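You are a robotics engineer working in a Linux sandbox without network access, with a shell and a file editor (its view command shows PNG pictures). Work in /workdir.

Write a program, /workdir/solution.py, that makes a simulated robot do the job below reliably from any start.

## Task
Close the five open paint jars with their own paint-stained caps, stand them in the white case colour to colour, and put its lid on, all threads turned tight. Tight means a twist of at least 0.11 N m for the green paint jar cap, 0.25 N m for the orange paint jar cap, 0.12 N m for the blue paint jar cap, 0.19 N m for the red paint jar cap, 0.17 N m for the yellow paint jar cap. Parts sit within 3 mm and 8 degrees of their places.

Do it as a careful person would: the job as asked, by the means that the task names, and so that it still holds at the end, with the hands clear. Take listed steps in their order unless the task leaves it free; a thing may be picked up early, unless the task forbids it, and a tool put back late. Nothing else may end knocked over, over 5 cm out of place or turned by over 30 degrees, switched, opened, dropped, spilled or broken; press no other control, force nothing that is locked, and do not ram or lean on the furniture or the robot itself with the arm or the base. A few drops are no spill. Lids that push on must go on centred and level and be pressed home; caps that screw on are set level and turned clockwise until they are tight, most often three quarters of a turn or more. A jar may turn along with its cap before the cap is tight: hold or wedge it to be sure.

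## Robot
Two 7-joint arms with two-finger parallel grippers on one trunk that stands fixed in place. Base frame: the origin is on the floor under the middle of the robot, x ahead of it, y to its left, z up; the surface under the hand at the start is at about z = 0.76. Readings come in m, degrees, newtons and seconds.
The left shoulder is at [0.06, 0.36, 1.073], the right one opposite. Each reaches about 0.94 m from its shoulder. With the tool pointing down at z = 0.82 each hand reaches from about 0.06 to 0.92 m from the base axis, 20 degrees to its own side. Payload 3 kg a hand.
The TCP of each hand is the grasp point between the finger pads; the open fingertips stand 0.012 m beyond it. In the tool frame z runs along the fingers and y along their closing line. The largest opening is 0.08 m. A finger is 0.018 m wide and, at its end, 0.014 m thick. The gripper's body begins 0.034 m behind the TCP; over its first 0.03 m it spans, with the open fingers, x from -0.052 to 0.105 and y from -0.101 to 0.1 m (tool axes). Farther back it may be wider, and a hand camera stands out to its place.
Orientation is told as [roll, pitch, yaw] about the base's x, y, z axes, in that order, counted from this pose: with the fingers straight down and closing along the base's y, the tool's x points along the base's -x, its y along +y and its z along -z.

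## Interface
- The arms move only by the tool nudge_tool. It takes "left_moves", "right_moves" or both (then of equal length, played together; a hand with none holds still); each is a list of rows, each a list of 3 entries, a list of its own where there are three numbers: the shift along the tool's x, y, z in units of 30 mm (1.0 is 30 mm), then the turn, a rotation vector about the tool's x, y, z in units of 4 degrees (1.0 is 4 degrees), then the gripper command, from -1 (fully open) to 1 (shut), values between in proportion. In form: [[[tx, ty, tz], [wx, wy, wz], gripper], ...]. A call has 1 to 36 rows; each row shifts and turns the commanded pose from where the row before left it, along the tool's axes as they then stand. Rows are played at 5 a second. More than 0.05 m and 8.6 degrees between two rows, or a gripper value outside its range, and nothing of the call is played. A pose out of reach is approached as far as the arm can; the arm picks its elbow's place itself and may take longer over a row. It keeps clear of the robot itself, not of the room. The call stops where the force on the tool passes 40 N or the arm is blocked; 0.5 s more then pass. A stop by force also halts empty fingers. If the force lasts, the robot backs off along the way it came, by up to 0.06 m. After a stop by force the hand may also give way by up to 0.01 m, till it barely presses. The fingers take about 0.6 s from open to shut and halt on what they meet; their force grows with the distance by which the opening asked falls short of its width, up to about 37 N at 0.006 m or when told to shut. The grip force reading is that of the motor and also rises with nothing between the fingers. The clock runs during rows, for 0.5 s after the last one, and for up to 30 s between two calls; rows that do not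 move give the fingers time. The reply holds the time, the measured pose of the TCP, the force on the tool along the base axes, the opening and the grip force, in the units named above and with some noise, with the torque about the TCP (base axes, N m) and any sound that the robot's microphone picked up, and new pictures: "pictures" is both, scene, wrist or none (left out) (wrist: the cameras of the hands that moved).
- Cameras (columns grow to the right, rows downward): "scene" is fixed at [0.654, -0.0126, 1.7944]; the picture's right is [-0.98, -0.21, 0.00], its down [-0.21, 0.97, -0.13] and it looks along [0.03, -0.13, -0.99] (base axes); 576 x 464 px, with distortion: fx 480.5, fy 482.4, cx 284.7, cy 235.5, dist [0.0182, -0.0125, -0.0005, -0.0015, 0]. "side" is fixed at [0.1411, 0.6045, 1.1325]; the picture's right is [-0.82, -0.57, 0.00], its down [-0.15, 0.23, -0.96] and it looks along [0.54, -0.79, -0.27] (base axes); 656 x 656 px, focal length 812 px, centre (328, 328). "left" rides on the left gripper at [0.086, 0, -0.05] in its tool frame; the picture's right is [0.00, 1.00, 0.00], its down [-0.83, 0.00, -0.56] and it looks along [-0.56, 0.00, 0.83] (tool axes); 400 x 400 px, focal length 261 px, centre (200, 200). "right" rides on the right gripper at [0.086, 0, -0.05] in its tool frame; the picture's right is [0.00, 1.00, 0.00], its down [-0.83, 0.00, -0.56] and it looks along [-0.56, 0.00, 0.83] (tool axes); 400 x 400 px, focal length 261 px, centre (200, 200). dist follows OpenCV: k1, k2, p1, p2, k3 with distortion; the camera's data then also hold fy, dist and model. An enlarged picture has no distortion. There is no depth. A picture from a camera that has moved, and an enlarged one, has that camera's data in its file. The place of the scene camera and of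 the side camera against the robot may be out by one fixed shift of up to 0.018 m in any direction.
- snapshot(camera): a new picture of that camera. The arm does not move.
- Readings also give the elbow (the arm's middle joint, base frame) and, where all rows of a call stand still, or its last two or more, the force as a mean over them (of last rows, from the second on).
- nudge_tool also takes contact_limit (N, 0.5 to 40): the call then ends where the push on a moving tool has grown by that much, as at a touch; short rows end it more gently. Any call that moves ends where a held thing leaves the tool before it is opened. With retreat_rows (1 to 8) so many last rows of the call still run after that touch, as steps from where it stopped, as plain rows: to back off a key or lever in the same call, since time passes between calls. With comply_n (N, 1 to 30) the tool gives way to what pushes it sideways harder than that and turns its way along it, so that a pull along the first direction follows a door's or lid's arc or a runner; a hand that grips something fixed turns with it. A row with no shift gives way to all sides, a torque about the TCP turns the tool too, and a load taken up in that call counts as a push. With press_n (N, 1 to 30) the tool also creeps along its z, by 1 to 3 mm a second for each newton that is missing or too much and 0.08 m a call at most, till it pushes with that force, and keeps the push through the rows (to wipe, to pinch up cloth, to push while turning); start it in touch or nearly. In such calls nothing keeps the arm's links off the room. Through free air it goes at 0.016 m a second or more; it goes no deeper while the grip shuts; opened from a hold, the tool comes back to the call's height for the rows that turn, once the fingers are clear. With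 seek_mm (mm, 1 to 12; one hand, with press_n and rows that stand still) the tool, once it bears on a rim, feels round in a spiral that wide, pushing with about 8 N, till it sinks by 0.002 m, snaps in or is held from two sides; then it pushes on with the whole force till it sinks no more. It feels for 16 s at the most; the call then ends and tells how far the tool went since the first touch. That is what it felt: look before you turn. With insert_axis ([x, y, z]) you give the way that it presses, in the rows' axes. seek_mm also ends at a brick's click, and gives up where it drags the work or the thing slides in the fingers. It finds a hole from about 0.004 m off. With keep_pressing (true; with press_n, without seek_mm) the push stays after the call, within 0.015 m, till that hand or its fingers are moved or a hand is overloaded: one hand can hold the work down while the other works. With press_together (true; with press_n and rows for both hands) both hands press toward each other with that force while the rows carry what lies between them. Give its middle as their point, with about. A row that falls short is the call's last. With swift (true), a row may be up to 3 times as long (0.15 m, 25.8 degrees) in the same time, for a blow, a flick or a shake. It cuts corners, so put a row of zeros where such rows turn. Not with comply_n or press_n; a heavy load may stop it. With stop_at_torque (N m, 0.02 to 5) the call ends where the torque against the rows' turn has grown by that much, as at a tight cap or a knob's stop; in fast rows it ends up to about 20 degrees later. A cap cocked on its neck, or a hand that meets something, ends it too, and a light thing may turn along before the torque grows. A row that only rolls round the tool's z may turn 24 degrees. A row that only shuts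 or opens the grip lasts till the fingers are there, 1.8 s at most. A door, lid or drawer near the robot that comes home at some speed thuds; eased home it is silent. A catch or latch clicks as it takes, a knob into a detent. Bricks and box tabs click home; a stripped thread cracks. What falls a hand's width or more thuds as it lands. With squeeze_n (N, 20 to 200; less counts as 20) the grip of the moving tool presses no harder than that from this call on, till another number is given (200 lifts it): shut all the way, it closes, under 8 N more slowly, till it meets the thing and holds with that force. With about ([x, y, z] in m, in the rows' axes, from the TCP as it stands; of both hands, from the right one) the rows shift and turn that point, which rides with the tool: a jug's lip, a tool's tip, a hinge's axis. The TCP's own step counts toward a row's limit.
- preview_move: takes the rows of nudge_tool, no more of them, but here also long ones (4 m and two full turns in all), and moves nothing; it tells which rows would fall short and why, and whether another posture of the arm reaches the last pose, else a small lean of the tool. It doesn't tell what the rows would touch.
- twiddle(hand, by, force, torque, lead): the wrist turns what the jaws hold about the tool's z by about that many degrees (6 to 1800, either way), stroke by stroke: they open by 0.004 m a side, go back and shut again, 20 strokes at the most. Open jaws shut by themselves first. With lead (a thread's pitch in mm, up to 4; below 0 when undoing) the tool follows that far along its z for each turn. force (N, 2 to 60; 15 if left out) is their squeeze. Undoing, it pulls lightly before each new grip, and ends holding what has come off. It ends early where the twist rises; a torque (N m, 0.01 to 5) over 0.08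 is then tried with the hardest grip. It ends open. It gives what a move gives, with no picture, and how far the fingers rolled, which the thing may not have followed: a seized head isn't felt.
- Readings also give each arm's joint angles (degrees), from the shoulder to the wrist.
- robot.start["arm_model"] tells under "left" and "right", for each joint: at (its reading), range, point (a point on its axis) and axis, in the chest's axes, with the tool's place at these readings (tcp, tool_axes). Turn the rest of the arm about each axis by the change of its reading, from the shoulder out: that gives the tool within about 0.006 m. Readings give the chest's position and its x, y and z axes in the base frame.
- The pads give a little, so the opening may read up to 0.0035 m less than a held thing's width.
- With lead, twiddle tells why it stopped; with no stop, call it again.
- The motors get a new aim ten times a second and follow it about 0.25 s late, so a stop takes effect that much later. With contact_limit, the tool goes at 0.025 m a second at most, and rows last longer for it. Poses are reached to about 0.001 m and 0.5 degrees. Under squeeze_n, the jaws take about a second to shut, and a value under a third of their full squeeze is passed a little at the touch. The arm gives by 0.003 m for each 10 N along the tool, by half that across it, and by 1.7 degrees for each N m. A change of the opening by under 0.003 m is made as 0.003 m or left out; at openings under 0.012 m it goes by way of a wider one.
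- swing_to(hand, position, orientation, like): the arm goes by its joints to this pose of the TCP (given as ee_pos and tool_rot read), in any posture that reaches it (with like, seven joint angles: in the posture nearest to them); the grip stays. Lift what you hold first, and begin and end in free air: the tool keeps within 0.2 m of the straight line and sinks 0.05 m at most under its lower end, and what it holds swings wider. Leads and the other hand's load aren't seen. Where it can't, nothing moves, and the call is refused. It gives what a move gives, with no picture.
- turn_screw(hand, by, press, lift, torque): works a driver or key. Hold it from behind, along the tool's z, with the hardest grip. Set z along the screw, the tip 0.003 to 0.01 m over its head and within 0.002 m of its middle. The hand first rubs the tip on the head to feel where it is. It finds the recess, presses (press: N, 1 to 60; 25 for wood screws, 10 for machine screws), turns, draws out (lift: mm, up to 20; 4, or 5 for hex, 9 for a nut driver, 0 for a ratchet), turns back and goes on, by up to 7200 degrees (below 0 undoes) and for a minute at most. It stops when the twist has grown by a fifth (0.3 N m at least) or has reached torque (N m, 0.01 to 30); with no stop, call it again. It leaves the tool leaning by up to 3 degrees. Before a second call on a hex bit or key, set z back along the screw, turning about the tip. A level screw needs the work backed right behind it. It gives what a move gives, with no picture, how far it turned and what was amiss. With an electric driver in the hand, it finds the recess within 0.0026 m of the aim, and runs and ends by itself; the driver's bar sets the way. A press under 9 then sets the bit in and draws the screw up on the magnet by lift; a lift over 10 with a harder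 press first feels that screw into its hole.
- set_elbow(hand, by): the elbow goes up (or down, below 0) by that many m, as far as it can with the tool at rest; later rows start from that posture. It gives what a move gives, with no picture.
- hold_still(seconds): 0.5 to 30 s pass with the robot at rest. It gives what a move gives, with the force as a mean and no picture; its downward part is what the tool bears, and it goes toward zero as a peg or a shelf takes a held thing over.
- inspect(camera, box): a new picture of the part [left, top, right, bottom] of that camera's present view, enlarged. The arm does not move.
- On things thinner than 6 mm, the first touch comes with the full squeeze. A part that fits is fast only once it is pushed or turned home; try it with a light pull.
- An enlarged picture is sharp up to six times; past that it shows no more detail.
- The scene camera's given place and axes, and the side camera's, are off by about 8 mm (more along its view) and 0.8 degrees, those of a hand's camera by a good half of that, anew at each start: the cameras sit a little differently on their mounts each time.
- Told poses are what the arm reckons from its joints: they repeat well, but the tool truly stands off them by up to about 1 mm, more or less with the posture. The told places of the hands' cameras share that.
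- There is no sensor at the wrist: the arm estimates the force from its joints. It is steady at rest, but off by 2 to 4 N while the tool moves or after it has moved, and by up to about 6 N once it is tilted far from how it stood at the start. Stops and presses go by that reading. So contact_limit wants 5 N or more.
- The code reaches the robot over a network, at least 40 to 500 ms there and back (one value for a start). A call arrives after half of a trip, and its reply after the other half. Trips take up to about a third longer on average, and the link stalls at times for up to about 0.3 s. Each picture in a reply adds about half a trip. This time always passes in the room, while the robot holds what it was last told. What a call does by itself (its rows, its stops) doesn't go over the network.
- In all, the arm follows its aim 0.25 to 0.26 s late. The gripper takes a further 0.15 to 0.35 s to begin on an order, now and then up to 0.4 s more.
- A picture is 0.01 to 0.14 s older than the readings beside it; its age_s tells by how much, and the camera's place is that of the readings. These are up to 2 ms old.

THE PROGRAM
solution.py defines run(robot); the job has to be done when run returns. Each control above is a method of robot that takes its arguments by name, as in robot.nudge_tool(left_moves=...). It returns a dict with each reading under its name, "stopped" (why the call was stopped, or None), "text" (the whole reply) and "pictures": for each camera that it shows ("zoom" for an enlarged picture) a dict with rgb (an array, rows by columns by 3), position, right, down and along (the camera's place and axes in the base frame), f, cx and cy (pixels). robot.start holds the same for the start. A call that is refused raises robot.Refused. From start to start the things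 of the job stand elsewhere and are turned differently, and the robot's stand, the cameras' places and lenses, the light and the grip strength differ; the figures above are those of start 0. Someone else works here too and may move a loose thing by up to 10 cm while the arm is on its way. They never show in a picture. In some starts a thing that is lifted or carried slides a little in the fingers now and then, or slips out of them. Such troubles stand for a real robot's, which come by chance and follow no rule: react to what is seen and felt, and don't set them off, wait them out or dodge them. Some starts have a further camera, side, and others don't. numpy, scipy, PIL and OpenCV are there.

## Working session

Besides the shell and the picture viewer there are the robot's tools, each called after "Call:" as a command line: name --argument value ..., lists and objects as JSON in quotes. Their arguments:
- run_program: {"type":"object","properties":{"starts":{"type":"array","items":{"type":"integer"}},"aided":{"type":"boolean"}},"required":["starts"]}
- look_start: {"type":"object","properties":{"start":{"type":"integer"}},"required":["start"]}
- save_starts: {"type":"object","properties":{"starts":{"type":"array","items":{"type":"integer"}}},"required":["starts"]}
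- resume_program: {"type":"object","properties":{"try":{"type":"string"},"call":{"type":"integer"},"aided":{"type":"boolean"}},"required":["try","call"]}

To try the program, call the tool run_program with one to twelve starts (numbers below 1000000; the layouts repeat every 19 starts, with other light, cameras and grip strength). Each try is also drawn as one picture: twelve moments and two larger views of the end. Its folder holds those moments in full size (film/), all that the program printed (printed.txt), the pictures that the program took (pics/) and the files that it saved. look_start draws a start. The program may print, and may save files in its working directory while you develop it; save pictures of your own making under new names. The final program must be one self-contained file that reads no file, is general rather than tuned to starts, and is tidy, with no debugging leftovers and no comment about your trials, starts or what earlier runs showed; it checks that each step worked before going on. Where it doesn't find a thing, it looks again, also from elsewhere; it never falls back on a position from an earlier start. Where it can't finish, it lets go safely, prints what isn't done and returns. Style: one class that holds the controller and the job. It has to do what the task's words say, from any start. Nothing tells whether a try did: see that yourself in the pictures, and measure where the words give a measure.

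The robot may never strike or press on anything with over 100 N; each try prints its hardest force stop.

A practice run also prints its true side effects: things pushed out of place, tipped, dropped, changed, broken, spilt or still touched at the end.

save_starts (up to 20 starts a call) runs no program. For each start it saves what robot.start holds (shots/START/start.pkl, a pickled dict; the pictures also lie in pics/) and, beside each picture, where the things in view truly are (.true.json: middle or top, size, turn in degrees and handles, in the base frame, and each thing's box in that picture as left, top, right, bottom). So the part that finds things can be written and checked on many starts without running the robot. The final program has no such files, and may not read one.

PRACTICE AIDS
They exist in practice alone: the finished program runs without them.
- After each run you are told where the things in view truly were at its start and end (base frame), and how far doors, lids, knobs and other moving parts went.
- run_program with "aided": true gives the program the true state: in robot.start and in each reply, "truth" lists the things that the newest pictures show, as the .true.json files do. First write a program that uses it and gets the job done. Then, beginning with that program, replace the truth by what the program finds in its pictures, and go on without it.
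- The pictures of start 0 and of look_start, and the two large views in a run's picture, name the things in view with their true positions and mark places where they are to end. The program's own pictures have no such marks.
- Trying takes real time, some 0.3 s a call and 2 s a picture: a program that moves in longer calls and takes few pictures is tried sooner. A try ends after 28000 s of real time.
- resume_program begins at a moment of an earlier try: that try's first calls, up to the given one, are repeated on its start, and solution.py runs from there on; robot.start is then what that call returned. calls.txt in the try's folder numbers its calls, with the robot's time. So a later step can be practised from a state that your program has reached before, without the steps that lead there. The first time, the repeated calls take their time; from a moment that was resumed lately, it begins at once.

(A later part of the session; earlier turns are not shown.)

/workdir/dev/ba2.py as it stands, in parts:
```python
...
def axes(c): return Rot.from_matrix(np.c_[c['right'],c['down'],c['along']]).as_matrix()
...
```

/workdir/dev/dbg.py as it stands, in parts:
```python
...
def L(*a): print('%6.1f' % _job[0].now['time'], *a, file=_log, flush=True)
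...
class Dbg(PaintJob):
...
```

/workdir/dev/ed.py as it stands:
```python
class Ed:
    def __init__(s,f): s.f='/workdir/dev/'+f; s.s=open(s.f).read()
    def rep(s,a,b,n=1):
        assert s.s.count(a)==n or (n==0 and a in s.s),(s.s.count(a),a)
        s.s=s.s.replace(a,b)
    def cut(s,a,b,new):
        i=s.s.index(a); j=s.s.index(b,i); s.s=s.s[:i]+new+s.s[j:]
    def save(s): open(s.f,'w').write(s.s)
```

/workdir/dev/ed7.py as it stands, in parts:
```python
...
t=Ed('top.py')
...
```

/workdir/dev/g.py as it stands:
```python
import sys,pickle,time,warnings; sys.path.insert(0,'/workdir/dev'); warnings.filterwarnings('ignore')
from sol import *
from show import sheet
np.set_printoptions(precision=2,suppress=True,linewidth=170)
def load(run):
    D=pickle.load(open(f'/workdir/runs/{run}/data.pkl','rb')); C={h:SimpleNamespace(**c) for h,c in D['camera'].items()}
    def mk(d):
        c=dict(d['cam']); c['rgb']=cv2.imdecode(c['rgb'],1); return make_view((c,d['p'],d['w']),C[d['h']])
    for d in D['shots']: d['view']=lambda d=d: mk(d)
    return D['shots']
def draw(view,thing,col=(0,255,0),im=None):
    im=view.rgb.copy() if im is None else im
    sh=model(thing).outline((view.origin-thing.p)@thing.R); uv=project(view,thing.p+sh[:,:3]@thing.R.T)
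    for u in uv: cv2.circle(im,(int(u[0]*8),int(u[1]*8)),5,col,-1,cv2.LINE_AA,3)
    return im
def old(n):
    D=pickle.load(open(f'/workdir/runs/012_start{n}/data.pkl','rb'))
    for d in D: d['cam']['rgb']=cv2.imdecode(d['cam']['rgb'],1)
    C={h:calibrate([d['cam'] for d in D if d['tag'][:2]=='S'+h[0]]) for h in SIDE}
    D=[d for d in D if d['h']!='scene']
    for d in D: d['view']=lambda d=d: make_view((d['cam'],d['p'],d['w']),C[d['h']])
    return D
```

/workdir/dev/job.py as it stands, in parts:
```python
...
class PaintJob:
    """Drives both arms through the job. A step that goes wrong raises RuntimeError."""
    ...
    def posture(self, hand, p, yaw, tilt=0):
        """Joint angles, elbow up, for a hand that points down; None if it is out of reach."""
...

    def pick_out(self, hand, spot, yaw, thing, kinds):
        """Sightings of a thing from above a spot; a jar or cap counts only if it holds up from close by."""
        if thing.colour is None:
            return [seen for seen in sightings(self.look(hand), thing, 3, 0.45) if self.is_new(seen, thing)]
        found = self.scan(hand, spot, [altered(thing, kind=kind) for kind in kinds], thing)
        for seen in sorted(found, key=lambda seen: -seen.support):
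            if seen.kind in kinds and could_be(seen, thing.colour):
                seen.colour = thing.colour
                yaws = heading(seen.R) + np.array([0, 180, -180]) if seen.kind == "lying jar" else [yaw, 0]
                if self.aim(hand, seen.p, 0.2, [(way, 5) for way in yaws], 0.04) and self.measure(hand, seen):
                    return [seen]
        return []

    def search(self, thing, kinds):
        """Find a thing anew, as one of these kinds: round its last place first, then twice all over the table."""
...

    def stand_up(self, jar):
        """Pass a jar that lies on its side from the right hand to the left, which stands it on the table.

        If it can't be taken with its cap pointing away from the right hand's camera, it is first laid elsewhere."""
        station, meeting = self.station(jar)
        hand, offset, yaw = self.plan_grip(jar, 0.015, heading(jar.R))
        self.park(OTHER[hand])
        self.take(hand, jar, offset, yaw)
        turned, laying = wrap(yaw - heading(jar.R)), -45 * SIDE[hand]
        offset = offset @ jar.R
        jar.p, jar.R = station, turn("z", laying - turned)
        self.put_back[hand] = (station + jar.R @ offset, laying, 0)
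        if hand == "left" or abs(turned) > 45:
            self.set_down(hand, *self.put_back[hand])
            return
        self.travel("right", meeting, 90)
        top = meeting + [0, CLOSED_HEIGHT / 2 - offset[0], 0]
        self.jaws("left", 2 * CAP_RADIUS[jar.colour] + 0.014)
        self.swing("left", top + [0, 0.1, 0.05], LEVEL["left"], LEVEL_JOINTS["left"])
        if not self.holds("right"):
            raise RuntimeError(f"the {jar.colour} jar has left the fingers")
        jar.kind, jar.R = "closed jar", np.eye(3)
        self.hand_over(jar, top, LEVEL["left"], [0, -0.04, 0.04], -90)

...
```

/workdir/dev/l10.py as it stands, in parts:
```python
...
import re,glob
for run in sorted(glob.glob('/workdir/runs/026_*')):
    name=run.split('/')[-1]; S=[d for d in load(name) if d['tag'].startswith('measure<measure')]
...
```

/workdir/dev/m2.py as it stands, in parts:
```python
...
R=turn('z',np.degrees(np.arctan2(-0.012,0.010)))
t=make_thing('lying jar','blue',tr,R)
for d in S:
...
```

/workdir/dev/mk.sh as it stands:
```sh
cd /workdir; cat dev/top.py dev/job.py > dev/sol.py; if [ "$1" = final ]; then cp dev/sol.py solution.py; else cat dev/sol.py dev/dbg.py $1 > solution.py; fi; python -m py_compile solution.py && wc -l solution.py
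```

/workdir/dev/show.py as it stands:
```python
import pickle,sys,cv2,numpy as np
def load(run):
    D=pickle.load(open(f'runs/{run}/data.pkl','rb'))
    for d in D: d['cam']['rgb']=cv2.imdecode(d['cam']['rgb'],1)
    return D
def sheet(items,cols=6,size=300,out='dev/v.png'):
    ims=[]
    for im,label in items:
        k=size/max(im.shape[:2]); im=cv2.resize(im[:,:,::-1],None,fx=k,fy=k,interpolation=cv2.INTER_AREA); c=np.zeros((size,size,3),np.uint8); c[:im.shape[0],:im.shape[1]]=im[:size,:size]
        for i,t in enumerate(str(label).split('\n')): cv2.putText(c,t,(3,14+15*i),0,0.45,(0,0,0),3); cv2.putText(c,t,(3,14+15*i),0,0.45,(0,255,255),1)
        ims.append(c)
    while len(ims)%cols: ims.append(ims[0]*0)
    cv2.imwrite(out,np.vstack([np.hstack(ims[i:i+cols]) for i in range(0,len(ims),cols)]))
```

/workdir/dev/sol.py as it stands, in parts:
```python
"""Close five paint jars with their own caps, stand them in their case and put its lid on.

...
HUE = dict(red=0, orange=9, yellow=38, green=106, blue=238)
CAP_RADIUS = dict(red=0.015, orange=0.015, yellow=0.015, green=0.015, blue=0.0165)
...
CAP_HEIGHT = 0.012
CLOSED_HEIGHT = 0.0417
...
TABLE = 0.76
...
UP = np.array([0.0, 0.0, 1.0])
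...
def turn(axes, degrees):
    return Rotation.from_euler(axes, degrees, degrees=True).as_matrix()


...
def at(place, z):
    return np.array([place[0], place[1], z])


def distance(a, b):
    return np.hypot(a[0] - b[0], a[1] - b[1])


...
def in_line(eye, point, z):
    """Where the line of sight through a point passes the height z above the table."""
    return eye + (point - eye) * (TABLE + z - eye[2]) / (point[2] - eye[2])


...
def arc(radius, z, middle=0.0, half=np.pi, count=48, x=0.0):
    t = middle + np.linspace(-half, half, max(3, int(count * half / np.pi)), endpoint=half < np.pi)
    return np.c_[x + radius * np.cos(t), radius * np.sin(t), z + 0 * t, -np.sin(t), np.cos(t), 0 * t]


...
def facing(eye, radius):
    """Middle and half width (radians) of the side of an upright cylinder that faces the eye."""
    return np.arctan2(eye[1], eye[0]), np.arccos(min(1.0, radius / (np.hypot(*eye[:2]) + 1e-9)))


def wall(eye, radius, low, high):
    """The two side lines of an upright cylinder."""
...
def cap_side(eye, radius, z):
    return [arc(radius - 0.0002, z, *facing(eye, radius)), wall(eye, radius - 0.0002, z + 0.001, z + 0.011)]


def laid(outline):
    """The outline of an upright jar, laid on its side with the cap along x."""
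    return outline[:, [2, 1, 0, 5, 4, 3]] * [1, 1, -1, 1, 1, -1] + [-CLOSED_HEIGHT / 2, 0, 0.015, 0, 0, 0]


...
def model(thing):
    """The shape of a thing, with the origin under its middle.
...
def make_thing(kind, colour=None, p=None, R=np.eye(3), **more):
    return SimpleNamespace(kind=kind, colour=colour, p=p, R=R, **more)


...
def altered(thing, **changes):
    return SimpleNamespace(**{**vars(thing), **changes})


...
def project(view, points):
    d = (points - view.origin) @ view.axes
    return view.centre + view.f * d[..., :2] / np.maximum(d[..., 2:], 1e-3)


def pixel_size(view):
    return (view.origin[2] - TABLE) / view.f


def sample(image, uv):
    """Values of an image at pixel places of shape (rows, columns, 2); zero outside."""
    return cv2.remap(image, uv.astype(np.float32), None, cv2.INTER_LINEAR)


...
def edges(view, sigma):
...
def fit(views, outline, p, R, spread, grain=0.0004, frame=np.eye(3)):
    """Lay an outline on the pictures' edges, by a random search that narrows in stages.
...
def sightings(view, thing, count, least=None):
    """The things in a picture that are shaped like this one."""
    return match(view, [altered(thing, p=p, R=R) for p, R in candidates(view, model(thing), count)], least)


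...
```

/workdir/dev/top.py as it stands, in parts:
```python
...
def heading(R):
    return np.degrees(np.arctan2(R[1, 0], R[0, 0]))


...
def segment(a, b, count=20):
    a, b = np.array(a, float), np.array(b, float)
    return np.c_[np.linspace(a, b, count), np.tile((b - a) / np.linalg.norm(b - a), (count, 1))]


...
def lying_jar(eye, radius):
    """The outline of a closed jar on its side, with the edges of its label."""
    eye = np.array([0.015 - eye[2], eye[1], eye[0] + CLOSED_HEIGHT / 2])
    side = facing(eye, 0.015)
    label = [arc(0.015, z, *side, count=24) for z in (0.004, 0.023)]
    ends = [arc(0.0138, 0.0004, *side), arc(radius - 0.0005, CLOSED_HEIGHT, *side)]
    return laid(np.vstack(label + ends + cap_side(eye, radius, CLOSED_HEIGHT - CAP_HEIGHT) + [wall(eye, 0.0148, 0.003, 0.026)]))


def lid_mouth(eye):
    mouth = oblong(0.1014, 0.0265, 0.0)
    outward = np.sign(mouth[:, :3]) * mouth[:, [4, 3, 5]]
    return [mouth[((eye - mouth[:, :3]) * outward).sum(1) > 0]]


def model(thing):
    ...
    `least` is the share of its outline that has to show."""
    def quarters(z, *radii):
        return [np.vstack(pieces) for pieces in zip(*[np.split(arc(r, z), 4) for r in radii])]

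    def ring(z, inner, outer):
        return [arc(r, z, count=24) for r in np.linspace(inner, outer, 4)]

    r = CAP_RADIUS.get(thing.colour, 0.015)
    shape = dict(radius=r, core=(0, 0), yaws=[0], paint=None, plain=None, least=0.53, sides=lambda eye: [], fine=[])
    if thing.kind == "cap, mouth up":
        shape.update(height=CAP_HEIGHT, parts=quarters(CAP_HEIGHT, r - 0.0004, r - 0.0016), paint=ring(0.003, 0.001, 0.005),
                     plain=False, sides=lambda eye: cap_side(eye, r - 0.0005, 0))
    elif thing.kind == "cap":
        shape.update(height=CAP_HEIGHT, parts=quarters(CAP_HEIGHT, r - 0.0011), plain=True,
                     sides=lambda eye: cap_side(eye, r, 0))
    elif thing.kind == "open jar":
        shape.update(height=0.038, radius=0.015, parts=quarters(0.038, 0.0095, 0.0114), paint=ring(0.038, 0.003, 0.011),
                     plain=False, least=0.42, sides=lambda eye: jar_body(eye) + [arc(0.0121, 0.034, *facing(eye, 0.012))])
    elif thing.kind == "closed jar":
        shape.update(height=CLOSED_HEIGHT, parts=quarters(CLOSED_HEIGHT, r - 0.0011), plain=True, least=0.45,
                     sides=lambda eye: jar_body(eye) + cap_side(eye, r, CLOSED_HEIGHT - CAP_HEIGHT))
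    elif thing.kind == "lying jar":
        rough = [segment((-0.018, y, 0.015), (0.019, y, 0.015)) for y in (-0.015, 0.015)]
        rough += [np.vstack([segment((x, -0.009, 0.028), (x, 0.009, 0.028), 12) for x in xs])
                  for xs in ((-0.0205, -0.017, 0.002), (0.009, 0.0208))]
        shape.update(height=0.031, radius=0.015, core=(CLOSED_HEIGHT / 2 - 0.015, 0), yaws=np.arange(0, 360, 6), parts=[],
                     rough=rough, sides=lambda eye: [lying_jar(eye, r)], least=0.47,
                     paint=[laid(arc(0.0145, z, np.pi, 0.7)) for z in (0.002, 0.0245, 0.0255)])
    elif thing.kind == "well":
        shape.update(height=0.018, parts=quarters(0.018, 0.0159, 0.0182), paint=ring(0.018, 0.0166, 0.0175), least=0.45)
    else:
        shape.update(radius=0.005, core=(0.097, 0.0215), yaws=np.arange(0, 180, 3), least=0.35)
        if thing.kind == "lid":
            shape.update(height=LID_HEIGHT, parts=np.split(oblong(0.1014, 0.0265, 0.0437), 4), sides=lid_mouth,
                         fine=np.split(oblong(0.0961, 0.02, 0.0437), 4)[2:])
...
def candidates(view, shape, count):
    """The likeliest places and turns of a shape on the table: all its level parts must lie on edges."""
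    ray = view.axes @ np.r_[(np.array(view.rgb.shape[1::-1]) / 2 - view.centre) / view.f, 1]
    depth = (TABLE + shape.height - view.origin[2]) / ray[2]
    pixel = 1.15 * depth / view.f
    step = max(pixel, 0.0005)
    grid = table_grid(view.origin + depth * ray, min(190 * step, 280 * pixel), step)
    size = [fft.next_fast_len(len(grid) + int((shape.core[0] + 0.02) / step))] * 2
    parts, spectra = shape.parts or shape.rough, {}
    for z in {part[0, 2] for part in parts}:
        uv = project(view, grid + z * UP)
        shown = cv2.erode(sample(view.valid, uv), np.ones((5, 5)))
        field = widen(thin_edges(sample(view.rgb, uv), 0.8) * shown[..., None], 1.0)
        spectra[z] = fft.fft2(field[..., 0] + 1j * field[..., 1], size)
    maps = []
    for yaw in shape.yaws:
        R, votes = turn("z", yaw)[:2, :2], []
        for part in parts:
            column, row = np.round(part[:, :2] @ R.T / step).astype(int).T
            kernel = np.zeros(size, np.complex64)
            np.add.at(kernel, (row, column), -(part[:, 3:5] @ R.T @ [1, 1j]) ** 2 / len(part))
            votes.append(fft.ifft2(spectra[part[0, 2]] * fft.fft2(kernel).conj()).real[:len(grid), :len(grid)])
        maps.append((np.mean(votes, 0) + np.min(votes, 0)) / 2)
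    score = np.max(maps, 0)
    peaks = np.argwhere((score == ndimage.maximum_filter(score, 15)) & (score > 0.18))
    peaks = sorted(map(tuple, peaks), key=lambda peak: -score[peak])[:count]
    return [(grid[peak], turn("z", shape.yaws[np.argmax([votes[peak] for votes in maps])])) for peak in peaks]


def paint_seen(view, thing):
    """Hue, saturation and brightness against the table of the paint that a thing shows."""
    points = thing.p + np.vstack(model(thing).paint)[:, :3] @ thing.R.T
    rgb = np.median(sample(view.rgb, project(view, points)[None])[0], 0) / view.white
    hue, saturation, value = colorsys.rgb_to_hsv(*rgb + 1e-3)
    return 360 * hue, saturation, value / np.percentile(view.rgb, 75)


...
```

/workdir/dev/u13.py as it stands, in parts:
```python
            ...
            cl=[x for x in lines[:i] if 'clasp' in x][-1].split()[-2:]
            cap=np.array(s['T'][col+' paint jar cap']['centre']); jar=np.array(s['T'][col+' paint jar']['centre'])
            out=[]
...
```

View /workdir/dev/v.png

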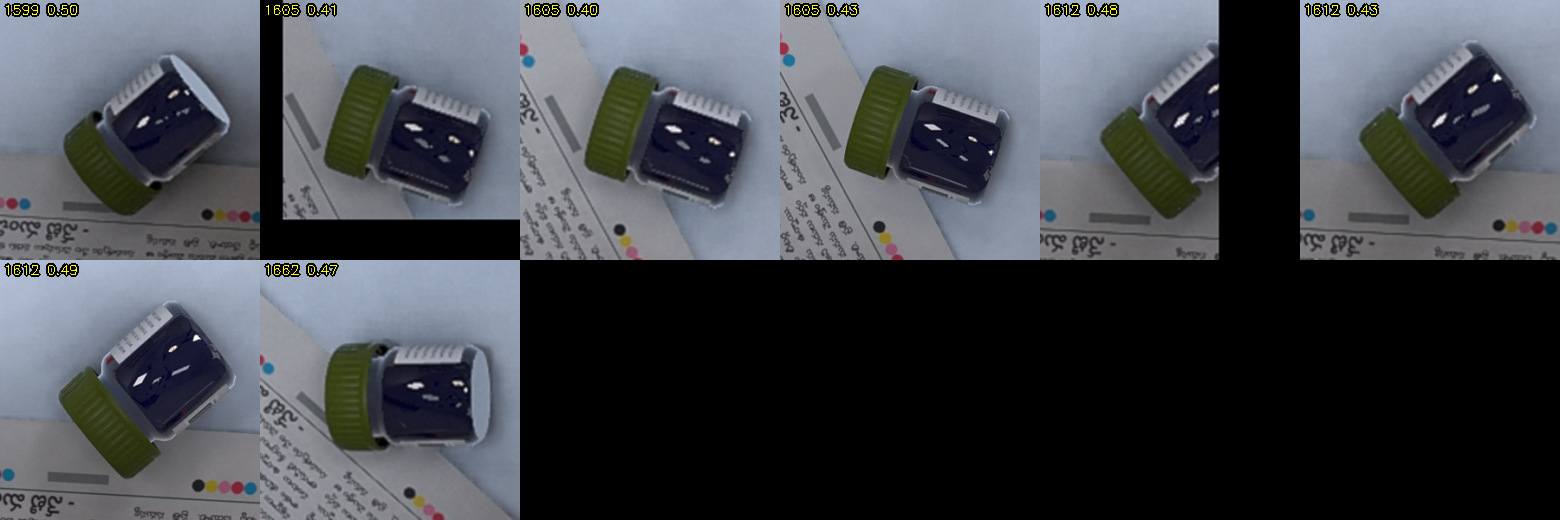

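```bash
cd /workdir/dev && cat > m3.py <<'EOF'
from g import *
import glob
out=[];neg=[]
for run in sorted(glob.glob('/workdir/runs/025_*')+glob.glob('/workdir/runs/026_*')+glob.glob('/workdir/runs/031_*')):
    nm=run.split('/')[-1]; S=load(nm); keys=set()
    for d in S:
        if not ('search' in d['tag'] or 'stand_up' in d['tag']): continue
        T=d['T']; v=None; L=[]
        for c in HUE:
            j,k=T.get(c+' paint jar'),T.get(c+' paint jar cap')
            if j and k and 80<j['tilt']<100 and j['centre'][2]<0.782 and 0.01<distance(j['centre'],k['centre'])<0.022:
                a=np.subtract(k['centre'],j['centre']); a[2]=0; a/=np.linalg.norm(a)
                L.append((c,at(np.array(j['centre'])+0.0019*a,TABLE),np.degrees(np.arctan2(a[1],a[0]))))
        v=d['view']()
        for c,p,y in L:
            uv=project(v,p+0.015*UP); m=0.024/pixel_size(v)
            if (uv>m).all() and (uv<400-m).all() and pixel_size(v)<0.0007:
                key=(c,p.round(2).tobytes(),(v.origin*50).round().tobytes(),round(pixel_size(v)*5000))
                if key in keys: continue
                keys.add(key); t=make_thing('lying jar',c,p,turn('z',y))
                p2,R2,s=fit([v],model(t).outline,p,t.R,[0.003,0.003,0,0,0,4],max(0.0004,1.3*pixel_size(v)))
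                v.cache={}
                out.append(dict(run=nm,t=d['t'],tag=d['tag'],view=v,thing=altered(t,p=p2,R=R2),s=s,key=(nm,c,tuple(p.round(2)[:2]))))
        if 'scan' in d['tag'] and pixel_size(v)<0.0003 or 'pick_out' in d['tag'] and 'measure' in d['tag']:
            mid=in_line(v.origin,v.origin+v.axes@np.r_[(200-v.centre)/v.f,1],0.02)
            js=[T[c+' paint jar']['centre'] for c in HUE if c+' paint jar' in T]
            key=(mid.round(2).tobytes(),(v.origin*30).round().tobytes())
            if all(distance(mid,j)>0.05 for j in js) and key not in keys: keys.add(key); v.cache={}; neg.append(dict(run=nm,t=d['t'],tag=d['tag'],view=v))
    print(nm,len(out),len(neg),flush=True)
pickle.dump((out,neg),open('ly2.pkl','wb'))
EOF
timeout 570 python m3.py | tail -3; cat > m4.py <<'EOF'
from g import *
out,neg=pickle.load(open('ly2.pkl','rb'))
G={}
for o in out: G.setdefault(o['key'],[]).append(o)
ims=[]
for k,os in G.items():
    o=max(os,key=lambda o:(pixel_size(o['view'])<0.0003,-abs((o['view'].origin-o['thing'].p)@o['thing'].R[:,0]))); v,t=o['view'],o['thing']
    g=np.stack(np.meshgrid(np.linspace(-0.03,0.03,150),np.linspace(-0.024,0.024,120),0.02),-1)[:,:,0]
    ims.append((sample(v.rgb,project(v,t.p+g@t.R.T)),'%d %.2f'%(len(ims),np.median([x['s'] for x in os]))))
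sheet(ims,10,150,'v.png'); print(len(ims))
EOF
python m4.py
```

```text
031_start129 173 46
031_start130 201 63
031_start133 209 66
44
```

View /workdir/dev/v.png

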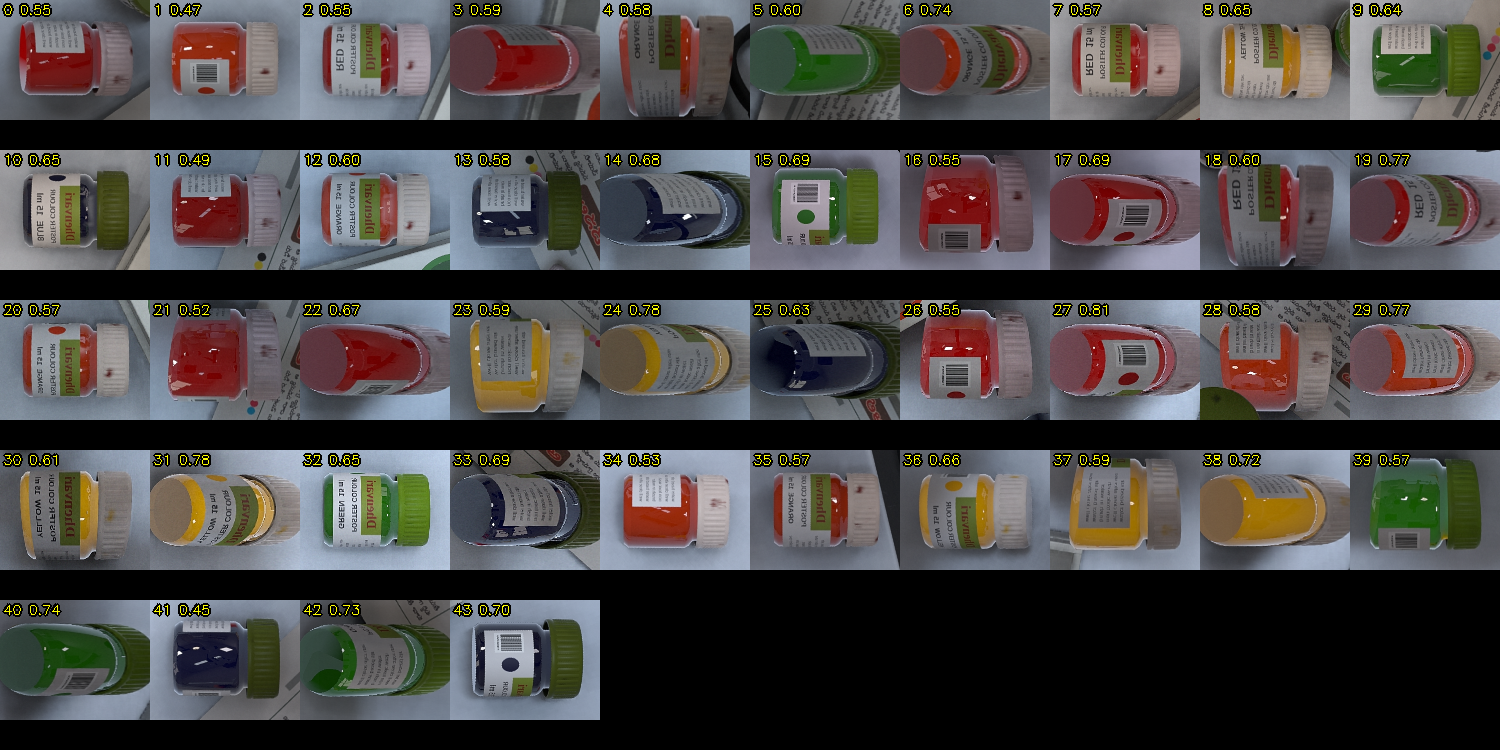

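```bash
cd /workdir/dev && cat > m5.py <<'EOF'
from g import *
out,neg=pickle.load(open('ly2.pkl','rb'))
def sup(v,t,o):
    if len(o)==0: return np.nan
    o=laid(o); P=t.p+o[:,:3]@t.R.T; uv=project(v,P); tg=project(v,P+1e-4*o[:,3:]@t.R.T)-uv; a=2*np.arctan2(tg[:,1],tg[:,0])
    f=edges(v,max(0.0004,1.3*pixel_size(v))*v.f/np.linalg.norm(t.p-v.origin))
    return (sample(f,uv[None])[0]*-np.c_[np.cos(a),np.sin(a)]).sum(1).mean()
Z=np.arange(0,0.0435,0.001); RR=np.arange(0.012,0.0171,0.0005)
A=[];W=[];C=[];K=[]
for o in out:
    v,t=o['view'],o['thing']; e=(v.origin-t.p)@t.R; far=e[2]>0.14
    e=np.array([0.015-e[2],e[1],e[0]+CLOSED_HEIGHT/2]); r=CAP_RADIUS[t.colour]
    A.append([sup(v,t,arc(0.0143 if z<0.0255 else 0.0125 if z<0.029 else r-0.0003,z,facing(e,0.015)[0],1.0)) for z in Z])
    W.append([sup(v,t,wall(e,x,0.003,0.024)) for x in RR]); C.append([sup(v,t,wall(e,r+x-0.015,0.031,0.041)) for x in RR]); K.append((far,o['s'],t.colour=='blue'))
A,W,C,K=map(np.array,(A,W,C,K))
for nm,m in (('far good',(K[:,0]>0)&(K[:,1]>0.57)),('far poor',(K[:,0]>0)&(K[:,1]<0.53)),('poor blue',(K[:,0]>0)&(K[:,1]<0.53)&(K[:,2]>0)),('near',K[:,0]==0)):
    print(nm,m.sum()); print(' arc ',' '.join('%d:%.0f'%(round(z*1000),100*x) for z,x in zip(Z,np.nanmean(A[m],0))))
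    print(' wall',' '.join('%.1f:%.0f'%(z*1000,100*x) for z,x in zip(RR,np.nanmean(W[m],0)))); print(' cap ',' '.join('%.1f:%.0f'%(z*1000,100*x) for z,x in zip(RR,np.nanmean(C[m],0))))
EOF
python m5.py
```

```text
far good 81
 arc  0:54 1:44 2:16 3:24 4:45 5:11 6:9 7:5 8:12 9:10 10:8 11:18 12:2 13:10 14:13 15:30 16:14 17:12 18:-4 19:-5 20:7 21:5 22:8 23:41 24:23 25:15 26:34 27:50 28:38 29:44 30:53 31:18 32:3 33:-33 34:-42 35:-40 36:-42 37:-42 38:-42 39:-37 40:-19 41:33 42:68 43:17
 wall 12.0:11 12.5:10 13.0:12 13.5:25 14.0:45 14.5:64 15.0:80 15.5:56 16.0:23 16.5:16 17.0:14
 cap  12.0:38 12.5:35 13.0:35 13.5:35 14.0:43 14.5:67 15.0:64 15.5:26 16.0:7 16.5:5 17.0:6
far poor 46
 arc  0:49 1:63 2:20 3:32 4:25 5:-4 6:1 7:-1 8:4 9:0 10:4 11:12 12:-1 13:5 14:7 15:14 16:4 17:7 18:-1 19:3 20:5 21:-4 22:-1 23:25 24:8 25:16 26:47 27:51 28:20 29:50 30:43 31:10 32:2 33:-31 34:-43 35:-40 36:-43 37:-42 38:-40 39:-35 40:-16 41:33 42:70 43:30
 wall 12.0:-3 12.5:2 13.0:12 13.5:25 14.0:43 14.5:57 15.0:60 15.5:44 16.0:25 16.5:20 17.0:22
 cap  12.0:26 12.5:21 13.0:16 13.5:19 14.0:36 14.5:60 15.0:63 15.5:39 16.0:15 16.5:6 17.0:7
poor blue 6
 arc  0:51 1:59 2:22 3:-4 4:-12 5:-29 6:-29 7:-28 8:-34 9:-38 10:-34 11:-29 12:-31 13:-31 14:-29 15:-35 16:-39 17:-39 18:-40 19:-38 20:-37 21:-37 22:-39 23:-27 24:-22 25:19 26:67 27:34 28:8 29:39 30:65 31:18 32:-6 33:-57 34:-72 35:-71 36:-70 37:-68 38:-60 39:-49 40:-18 41:49 42:70 43:6
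 wall 12.0:31 12.5:31 13.0:30 13.5:25 14.0:31 14.5:46 15.0:58 15.5:48 16.0:30 16.5:25 17.0:25
 cap  12.0:35 12.5:33 13.0:29 13.5:38 14.0:59 14.5:68 15.0:43 15.5:16 16.0:10 16.5:14 17.0:22
near 53
 arc  0:47 1:28 2:23 3:19 4:24 5:37 6:14 7:4 8:11 9:13 10:16 11:11 12:7 13:15 14:10 15:21 16:14 17:22 18:8 19:10 20:9 21:15 22:16 23:28 24:26 25:44 26:31 27:47 28:46 29:61 30:58 31:25 32:19 33:-10 34:-18 35:-14 36:-15 37:-17 38:-16 39:-11 40:13 41:52 42:52 43:11
 wall 12.0:11 12.5:18 13.0:21 13.5:27 14.0:40 14.5:55 15.0:77 15.5:45 16.0:9 16.5:3 17.0:3
 cap  12.0:28 12.5:34 13.0:41 13.5:41 14.0:42 14.5:63 15.0:60 15.5:15 16.0:-3 16.5:-3 17.0:-3
```

```bash
cd /workdir/dev && cat > m6.py <<'EOF'
import sys; from g import *
import sol
out,neg=pickle.load(open('ly2.pkl','rb'))
V=sys.argv[1]
def lj(eye, radius):
    eye = np.array([0.015 - eye[2], eye[1], eye[0] + CLOSED_HEIGHT / 2]); side = facing(eye, 0.015)
    label = [arc(0.015, z, *side, count=dict(A=24,B=0,C=10)[V]) for z in (0.004, 0.023)] if V!='B' else []
    sh = [arc(0.0128, 0.0266, side[0], min(side[1],1.1))] if V!='A' else []
    ends = [arc(0.0138, 0.0004, *side), arc(radius - 0.0005, CLOSED_HEIGHT, *side)]
    return laid(np.vstack(label + sh + ends + cap_side(eye, radius, CLOSED_HEIGHT - CAP_HEIGHT) + [wall(eye, 0.0148, 0.003, 0.026)]))
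sol.lying_jar=lj
P=[]
for o in out:
    v,t=o['view'],o['thing']; p,R,s=fit([v],model(t).outline,t.p,t.R,[0.002,0.002,0,0,0,3],max(0.0004,1.3*pixel_size(v)))
    e=(v.origin-t.p)@t.R; P.append((s,0 if e[2]>0.24 else 1 if e[2]>0.14 else 2,distance(p,t.p)*1000)); v.cache={}
P=np.array(P)
for k in range(3): m=P[:,1]==k; print(V,'pos',k,m.sum(),np.percentile(P[m,0],[0,5,15,50]),'moved',np.percentile(P[m,2],[50,95]))
N=[]
for o in neg:
    v=o['view']; f=sightings(v,make_thing('lying jar','red'),4,0.2); v.cache={}
    N.append((max([x.support for x in f],default=0),'measure' in o['tag']))
N=np.array(N)
for k in (0,1): print(V,'neg',k,np.sort(N[N[:,1]==k,0])[::-1][:8])
EOF
(timeout 560 python m6.py A > a.txt & timeout 560 python m6.py B > b.txt; wait); cat a.txt b.txt
```

```text
A pos 0 114 [0.42 0.45 0.48 0.55] moved [0.02 0.05]
A pos 1 42 [0.5  0.55 0.56 0.63] moved [0.01 0.03]
A pos 2 53 [0.39 0.48 0.56 0.68] moved [0.01 0.05]
A neg 0 [0.55 0.53 0.51 0.5  0.5  0.49 0.48 0.47]
A neg 1 [0.44 0.43 0.42 0.4  0.37 0.36 0.35]
B pos 0 114 [0.45 0.5  0.52 0.58] moved [0.06 0.19]
B pos 1 42 [0.54 0.55 0.59 0.66] moved [0.07 0.42]
B pos 2 53 [0.45 0.53 0.58 0.65] moved [0.09 0.38]
B neg 0 [0.56 0.48 0.48 0.48 0.48 0.47 0.47 0.47]
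B neg 1 [0.46 0.45 0.41 0.38 0.37 0.37 0.  ]
```

```bash
cd /workdir/dev && python - <<'EOF'
from ed import Ed
t=Ed('top.py')
t.cut('''    """The outline of a closed jar on its side, with''','''def lid_mouth''','''    """The outline of a closed jar on its side."""
    eye = np.array([0.015 - eye[2], eye[1], eye[0] + CLOSED_HEIGHT / 2])
    middle, half = facing(eye, 0.015)
    rims = [arc(0.0138, 0.0004, middle, half), arc(0.0128, 0.0266, middle, min(half, 1.1)),
            arc(radius - 0.0005, CLOSED_HEIGHT, middle, half)]
    return laid(np.vstack(rims + cap_side(eye, radius, CLOSED_HEIGHT - CAP_HEIGHT) + [wall(eye, 0.0148, 0.003, 0.026)]))


''')
t.rep('least=0.47','least=0.5')
t.cut('''    score = np.max(maps, 0)''','''def paint_seen''','''    score = np.array(maps)
    peaks = np.argwhere((score == ndimage.maximum_filter(score, 15, mode=("wrap", "reflect", "reflect"))) & (score > 0.18))
    peaks = sorted(map(tuple, peaks), key=lambda peak: -score[peak])[:count]
    return [(grid[row, column], turn("z", shape.yaws[index])) for index, row, column in peaks]


''')
t.save()
EOF
sh mk.sh; cat > m7.py <<'EOF'
import sys; from g import *
out,neg=pickle.load(open('ly2.pkl','rb'))
def rough(V):
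    r=[segment((-0.018, y, 0.015), (0.019, y, 0.015)) for y in (-0.015, 0.015)]
    X=dict(A=((-0.0205, -0.017, 0.002), (0.009, 0.0208)),B=((-0.0205,0.0055), (0.009, 0.0208)),C=((-0.0205,), (0.0055,0.009), (0.0208,)),D=((-0.0205,0.0055), (0.009, 0.0208)))[V]
    return r+[np.vstack([segment((x, -0.009, 0.028 if V!='D' else 0.026), (x, 0.009, 0.028 if V!='D' else 0.026), 12) for x in xs]) for xs in X]
for V in sys.argv[1]:
    rank=[]
    for o in out:
        if 'scan' not in o['tag']: continue
        v,t=o['view'],o['thing']; sh=model(t); sh.rough=rough(V); c=candidates(v,sh,12)
        k=[i for i,(p,R) in enumerate(c) if distance(p,t.p)<0.005 and abs(heading(t.R.T@R))<10]
        k2=[i for i,(p,R) in enumerate(c) if distance(p,t.p)<0.008]
        rank.append((k[0] if k else 99,k2[0] if k2 else 99,pixel_size(v)<0.0003,o['key'][0]=='031_start130' and t.colour=='blue'))
    r=np.array(rank)
    for z in (0,1): m=r[:,2]==z; print(V,'zoom' if z else 'tile',m.sum(),'top1 %d top4 %d top8 %d top12 %d; any yaw top8 %d'%(*[(r[m,0]<n).sum() for n in (1,4,8,12)],(r[m,1]<8).sum()),'blue',r[m&(r[:,3]>0),0])
EOF
(timeout 570 python m7.py AC > a.txt & timeout 570 python m7.py BD > b.txt; wait); cat a.txt b.txt
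```

```text
1535 solution.py
A tile 70 top1 54 top4 63 top8 69 top12 69; any yaw top8 69 blue [6 4 5 6]
A zoom 44 top1 35 top4 42 top8 44 top12 44; any yaw top8 44 blue [5 5]
C tile 70 top1 44 top4 70 top8 70 top12 70; any yaw top8 70 blue [0 0 0 0]
C zoom 44 top1 41 top4 44 top8 44 top12 44; any yaw top8 44 blue [0 0]
B tile 70 top1 42 top4 69 top8 70 top12 70; any yaw top8 70 blue [0 0 0 0]
B zoom 44 top1 40 top4 44 top8 44 top12 44; any yaw top8 44 blue [0 0]
D tile 70 top1 47 top4 68 top8 70 top12 70; any yaw top8 70 blue [0 0 0 0]
D zoom 44 top1 43 top4 44 top8 44 top12 44; any yaw top8 44 blue [0 0]
```

```bash
cd /workdir/dev && python - <<'EOF'
from ed import Ed
t=Ed('top.py')
t.rep('for xs in ((-0.0205, -0.017, 0.002), (0.009, 0.0208))]','for xs in ([-0.0205], [0.0055, 0.009], [0.0208])]')
t.save()
EOF
sh mk.sh; cat > m8.py <<'EOF'
import sys,glob,re; from g import *
for run in sorted(glob.glob('/workdir/runs/024_*'))[int(sys.argv[1])::2]:
    nm=run.split('/')[-1]; S=[d for d in load(nm) if 'survey' in d['tag'] and 'scan' not in d['tag']][:6]
    m=re.search(r'found  lid \[(.*?)\] (-?\d+).*? (0\.\d\d)',open(run+'/log.txt').read()); p=[float(x) for x in m[1].split()]
    F=[x for d in S for x in sightings(d['view'](),make_thing('lid'),3)]
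    print(nm,len(S),'log',m[3],'now',sorted([round(x.support,2) for x in F if distance(x.p,p)<0.015])[::-1],'others',sorted([round(x.support,2) for x in F if distance(x.p,p)>0.015])[::-1][:3],flush=True)
EOF
(timeout 570 python m8.py 0 > a.txt & timeout 570 python m8.py 1 > b.txt; wait); cat a.txt b.txt
```

```text
1535 solution.py
024_start10011 6 log 0.71 now [0.71, 0.66] others [0.49, 0.47, 0.43]
024_start101 6 log 0.58 now [0.58, 0.56] others [0.45, 0.45, 0.37]
024_start2003 6 log 0.81 now [0.81] others [0.48, 0.42, 0.41]
024_start4005 6 log 0.81 now [0.47] others [0.54, 0.44, 0.42]
024_start6007 6 log 0.75 now [0.75] others [0.42, 0.38, 0.37]
024_start8009 6 log 0.70 now [0.7] others [0.43, 0.41, 0.41]
024_start1002 6 log 0.64 now [0.64] others [0.45, 0.35]
024_start11012 6 log 0.67 now [0.67] others [0.52, 0.44, 0.43]
024_start3004 6 log 0.59 now [0.59] others [0.51, 0.46, 0.44]
024_start5006 6 log 0.76 now [0.76, 0.53] others [0.49, 0.48, 0.42]
024_start7008 6 log 0.69 now [0.69] others [0.35]
024_start9010 6 log 0.71 now [0.71, 0.56] others [0.58, 0.53, 0.39]
```

```bash
cd /workdir/dev && python - <<'EOF'
from g import *
S=[d for d in load('024_start4005') if 'survey' in d['tag'] and 'scan' not in d['tag']]; print(len(S))
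EOF
grep -n "found" ../runs/024_start4005/log.txt | tail -2 | cut -c1-100; awk 'length>125' top.py job.py | wc -l; awk 'length>120' top.py job.py | wc -l
```

```text
12
26: 136.1   found  case [ 0.4619 -0.0704] 62 0.91 None
27: 136.1   found  lid [0.5608 0.1974] 1 0.81 None
11
32
```

```bash
cd /workdir/dev && cat > room.py <<'EOF'

# ---- practice harness: pretends that some jars are out of the right hand's reach or hemmed in
_forced = {}
def _posture(s, hand, p, yaw, tilt=0):
    fs = [f.function for f in _insp.stack(0)[1:3]]
    if hand == 'right' and fs[0] in ('make_room', 'plan_grip'):
        for c in ('green', 'red'):
            j = s.jars.get(c)
            if j is not None and distance(j.p, p) < 0.02 and distance(_forced.setdefault(c, j.p), p) < 0.02 and (c == 'green' or fs[0] == 'make_room'): return None
        j = s.jars.get('yellow')
        if j is not None and len(s.tight) == 5 and distance(j.p, p) < 0.02 and distance(_forced.setdefault('yellow', j.p), p) < 0.02: return None
    return PaintJob.posture(s, hand, p, yaw, tilt)
Dbg.posture = _posture
EOF
sh mk.sh dev/room.py
```

```text
1548 solution.py
```

Call:
run_program --starts '[136,144]' --aided true

```text
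start 136: the program ran to its end; ended at 1539 s after 1150 calls; force stops 0; side effects: jar yellow/cap is still touched; picture: runs/032_start136/film.png
truly, at the start (base frame, m): paint case middle [0.47, -0.033, 0.769], turned -83.0 degrees; red paint jar middle [0.565, 0.014, 0.779], turned -90.0 degrees; orange paint jar middle [0.565, -0.122, 0.779], turned -90.0 degrees; yellow paint jar middle [0.565, 0.082, 0.779], turned -90.0 degrees; green paint jar middle [0.565, 0.15, 0.779], turned -90.0 degrees; blue paint jar middle [0.567, -0.074, 0.779], turned -84.0 degrees; paint case lid middle [0.46, 0.206, 0.782], turned -61.0 degrees; red paint jar cap middle [0.758, -0.252, 0.766], turned -90.0 degrees; orange paint jar cap middle [0.784, -0.202, 0.766], turned -90.0 degrees; yellow paint jar cap middle [0.758, -0.185, 0.766], turned -90.0 degrees; green paint jar cap middle [0.788, -0.233, 0.766], turned -90.0 degrees; blue paint jar cap middle [0.833, -0.206, 0.766], turned -84.0 degrees; glue gun trigger middle [0.601, -0.282, 0.78], slid to -0.0 (shut 0.0, open 0.014); glue gun middle [0.616, -0.266, 0.782], turned 7.0 degrees; glue gun stand middle [0.68, -0.285, 0.79], turned to 0.0 degrees (shut 0.0, open 80.0); clay saucer middle [0.701, -0.306, 0.767], turned -90.0 degrees
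truly, at the end (base frame, m): paint case middle [0.47, -0.033, 0.769], turned -83.0 degrees; red paint jar middle [0.46, 0.043, 0.783], turned 73.0 degrees; orange paint jar middle [0.465, 0.004, 0.783], turned 62.0 degrees; yellow paint jar middle [0.401, -0.263, 0.83], turned 130.0 degrees; green paint jar middle [0.407, -0.218, 0.779], turned 92.0 degrees; blue paint jar middle [0.57, -0.074, 0.779], turned 49.0 degrees; paint case lid middle [0.46, 0.206, 0.782], turned -61.0 degrees; red paint jar cap middle [0.46, 0.043, 0.799], turned -85.0 degrees; orange paint jar cap middle [0.465, 0.004, 0.799], turned -63.0 degrees; yellow paint jar cap middle [0.401, -0.263, 0.846], turned 62.0 degrees; green paint jar cap middle [0.407, -0.218, 0.795], turned -94.0 degrees; blue paint jar cap middle [0.57, -0.074, 0.795], turned -124.0 degrees; glue gun middle [0.616, -0.266, 0.782], turned 7.0 degrees; glue gun trigger middle [0.601, -0.282, 0.78], slid to -0.0 (shut 0.0, open 0.014); rear axle middle [0.558, -0.477, 0.772], turned to 0.0 degrees (shut 0.0, open 360.0); glue gun stand middle [0.68, -0.285, 0.79], turned to 0.0 degrees (shut 0.0, open 80.0)
truly, parts that move: glue gun trigger slides from 0 (shut) to 14 (open) mm: -0 at the start, -0 to -0 on the way, -0 at the end; glue gun stand turns from 0 (shut) to 80 (open) degrees: 0 at the start, 0 to 0 on the way, 0 at the end; rear axle turns from 0 (shut) to 360 (open) degrees: 0 at the start, 0 to 0 on the way, 0 at the end; steel box lid turns from 0 (shut) to 105 (open) degrees: -0 at the start, -0 to -0 on the way, -0 at the end
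ach its place
1426 s: the left hand did not reach its place
1428 s: the left hand did not reach its place
1429 s: the left hand did not reach its place
1432 s: the right hand did not reach its place
1434 s: the left hand did not reach its place
1437 s: the left hand did not reach its place
1439 s: the left hand did not reach its place
1441 s: the left hand did not reach its place
1443 s: the right hand did not reach its place
1446 s: the left hand did not reach its place
1448 s: the left hand did not reach its place
1450 s: the left hand did not reach its place
1452 s: the left hand did not reach its place
1455 s: the right hand did not reach its place
1457 s: the left hand did not reach its place
1459 s: the left hand did not reach its place
1462 s: the left hand did not reach its place
1463 s: the left hand did not reach its place
1466 s: the right hand did not reach its place
1468 s: the left hand did not reach its place
1471 s: the left hand did not reach its place
1473 s: the left hand did not reach its place
1475 s: the left hand did not reach its place
1477 s: the right hand did not reach its place
1480 s: the left hand did not reach its place
1482 s: the left hand did not reach its place
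1484 s: the left hand did not reach its place
1486 s: the left hand did not reach its place
1489 s: the right hand did not reach its place
1491 s: the left hand did not reach its place
1494 s: the left hand did not reach its place
1496 s: the left hand did not reach its place
1498 s: the left hand did not reach its place
1500 s: the right hand did not reach its place
1502 s: the left hand did not reach its place
1505 s: the left hand did not reach its place
1507 s: the left hand did not reach its place
1509 s: the left hand did not reach its place
1512 s: the right hand did not reach its place
1514 s: the left hand did not reach its place
1516 s: the left hand did not reach its place
1519 s: the left hand did not reach its place
1520 s: the left hand did not reach its place
1523 s: the right hand did not reach its place
1525 s: the left hand did not reach its place
1528 s: the left hand did not reach its place
1530 s: the left hand did not reach its place
1532 s: the left hand did not reach its place
1534 s: the left hand did not reach its place
1537 s: the left hand did not reach its place
1539 s: the left hand did not reach its place
Not done: the yellow jar is not in the case; the green jar is not in the case; the blue jar is not in the case; the lid is not on.

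start 144: the program ran to its end; ended at 1651 s after 877 calls; force stops 0; side effects: none; picture: runs/032_start144/film.png
truly, at the start (base frame, m): paint case middle [0.457, -0.131, 0.769], turned -85.0 degrees; red paint jar middle [0.565, -0.086, 0.779], turned -90.0 degrees; orange paint jar middle [0.565, -0.222, 0.779], turned -90.0 degrees; yellow paint jar middle [0.565, -0.018, 0.779], turned -90.0 degrees; green paint jar middle [0.565, 0.05, 0.779], turned -90.0 degrees; blue paint jar middle [0.565, -0.154, 0.779], turned -90.0 degrees; paint case lid middle [0.47, 0.112, 0.782], turned -104.0 degrees; red paint jar cap middle [0.758, -0.352, 0.766], turned -90.0 degrees; orange paint jar cap middle [0.784, -0.302, 0.766], turned -90.0 degrees; yellow paint jar cap middle [0.758, -0.285, 0.766], turned -90.0 degrees; green paint jar cap middle [0.788, -0.333, 0.766], turned -90.0 degrees; blue paint jar cap middle [0.815, -0.314, 0.766], turned -90.0 degrees; glue gun trigger middle [0.601, -0.382, 0.78], slid to -0.0 (shut 0.0, open 0.014); glue gun middle [0.616, -0.366, 0.782], turned 7.0 degrees; sponge middle [0.51, 0.29, 0.776]; wooden plaque middle [0.63, 0.295, 0.766], turned -86.0 degrees
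truly, at the end (base frame, m): paint case middle [0.456, -0.131, 0.769], turned -85.0 degrees; red paint jar middle [0.45, -0.055, 0.783], turned 77.0 degrees; orange paint jar middle [0.454, -0.093, 0.783], turned 63.0 degrees; yellow paint jar middle [0.42, 0.36, 0.779], turned 130.0 degrees; green paint jar middle [0.46, -0.167, 0.783], turned 55.0 degrees; blue paint jar middle [0.463, -0.207, 0.783], turned 49.0 degrees; paint case lid middle [0.47, 0.112, 0.782], turned -104.0 degrees; red paint jar cap middle [0.45, -0.055, 0.799], turned 26.0 degrees; orange paint jar cap middle [0.454, -0.093, 0.799], turned -29.0 degrees; yellow paint jar cap middle [0.42, 0.36, 0.795], turned 31.0 degrees; green paint jar cap middle [0.46, -0.167, 0.799], turned -89.0 degrees; blue paint jar cap middle [0.463, -0.207, 0.799], turned -119.0 degrees; sponge middle [0.51, 0.29, 0.776]; sanding block middle [0.515, 0.47, 0.775], turned -96.0 degrees; glue gun middle [0.616, -0.366, 0.782], turned 7.0 degrees; glue gun trigger middle [0.601, -0.382, 0.78], slid to -0.0 (shut 0.0, open 0.014)
truly, parts that move: glue gun trigger slides from 0 (shut) to 14 (open) mm: -0 at the start, -0 to -0 on the way, -0 at the end; glue gun stand turns from 0 (shut) to 80 (open) degrees: 0 at the start, 0 to 0 on the way, 0 at the end; steel box lid turns from 0 (shut) to 105 (open) degrees: -0 at the start, -0 to -0 on the way, -0 at the end
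1005 s: the left hand did not reach its place
1008 s: the left hand did not reach its place
1011 s: the left hand did not reach its place
1013 s: the left hand did not reach its place
SOUND 1099.8 heard: thud
1199 s: the yellow closed jar is not to be seen
1276 s: the yellow closed jar is not where it was
1437 s: the yellow closed jar is not to be seen
1450 s: the yellow closed jar is not where it was
1640 s: the yellow closed jar is not to be seen
Not done: the yellow jar is not in the case; the lid is not on.
```

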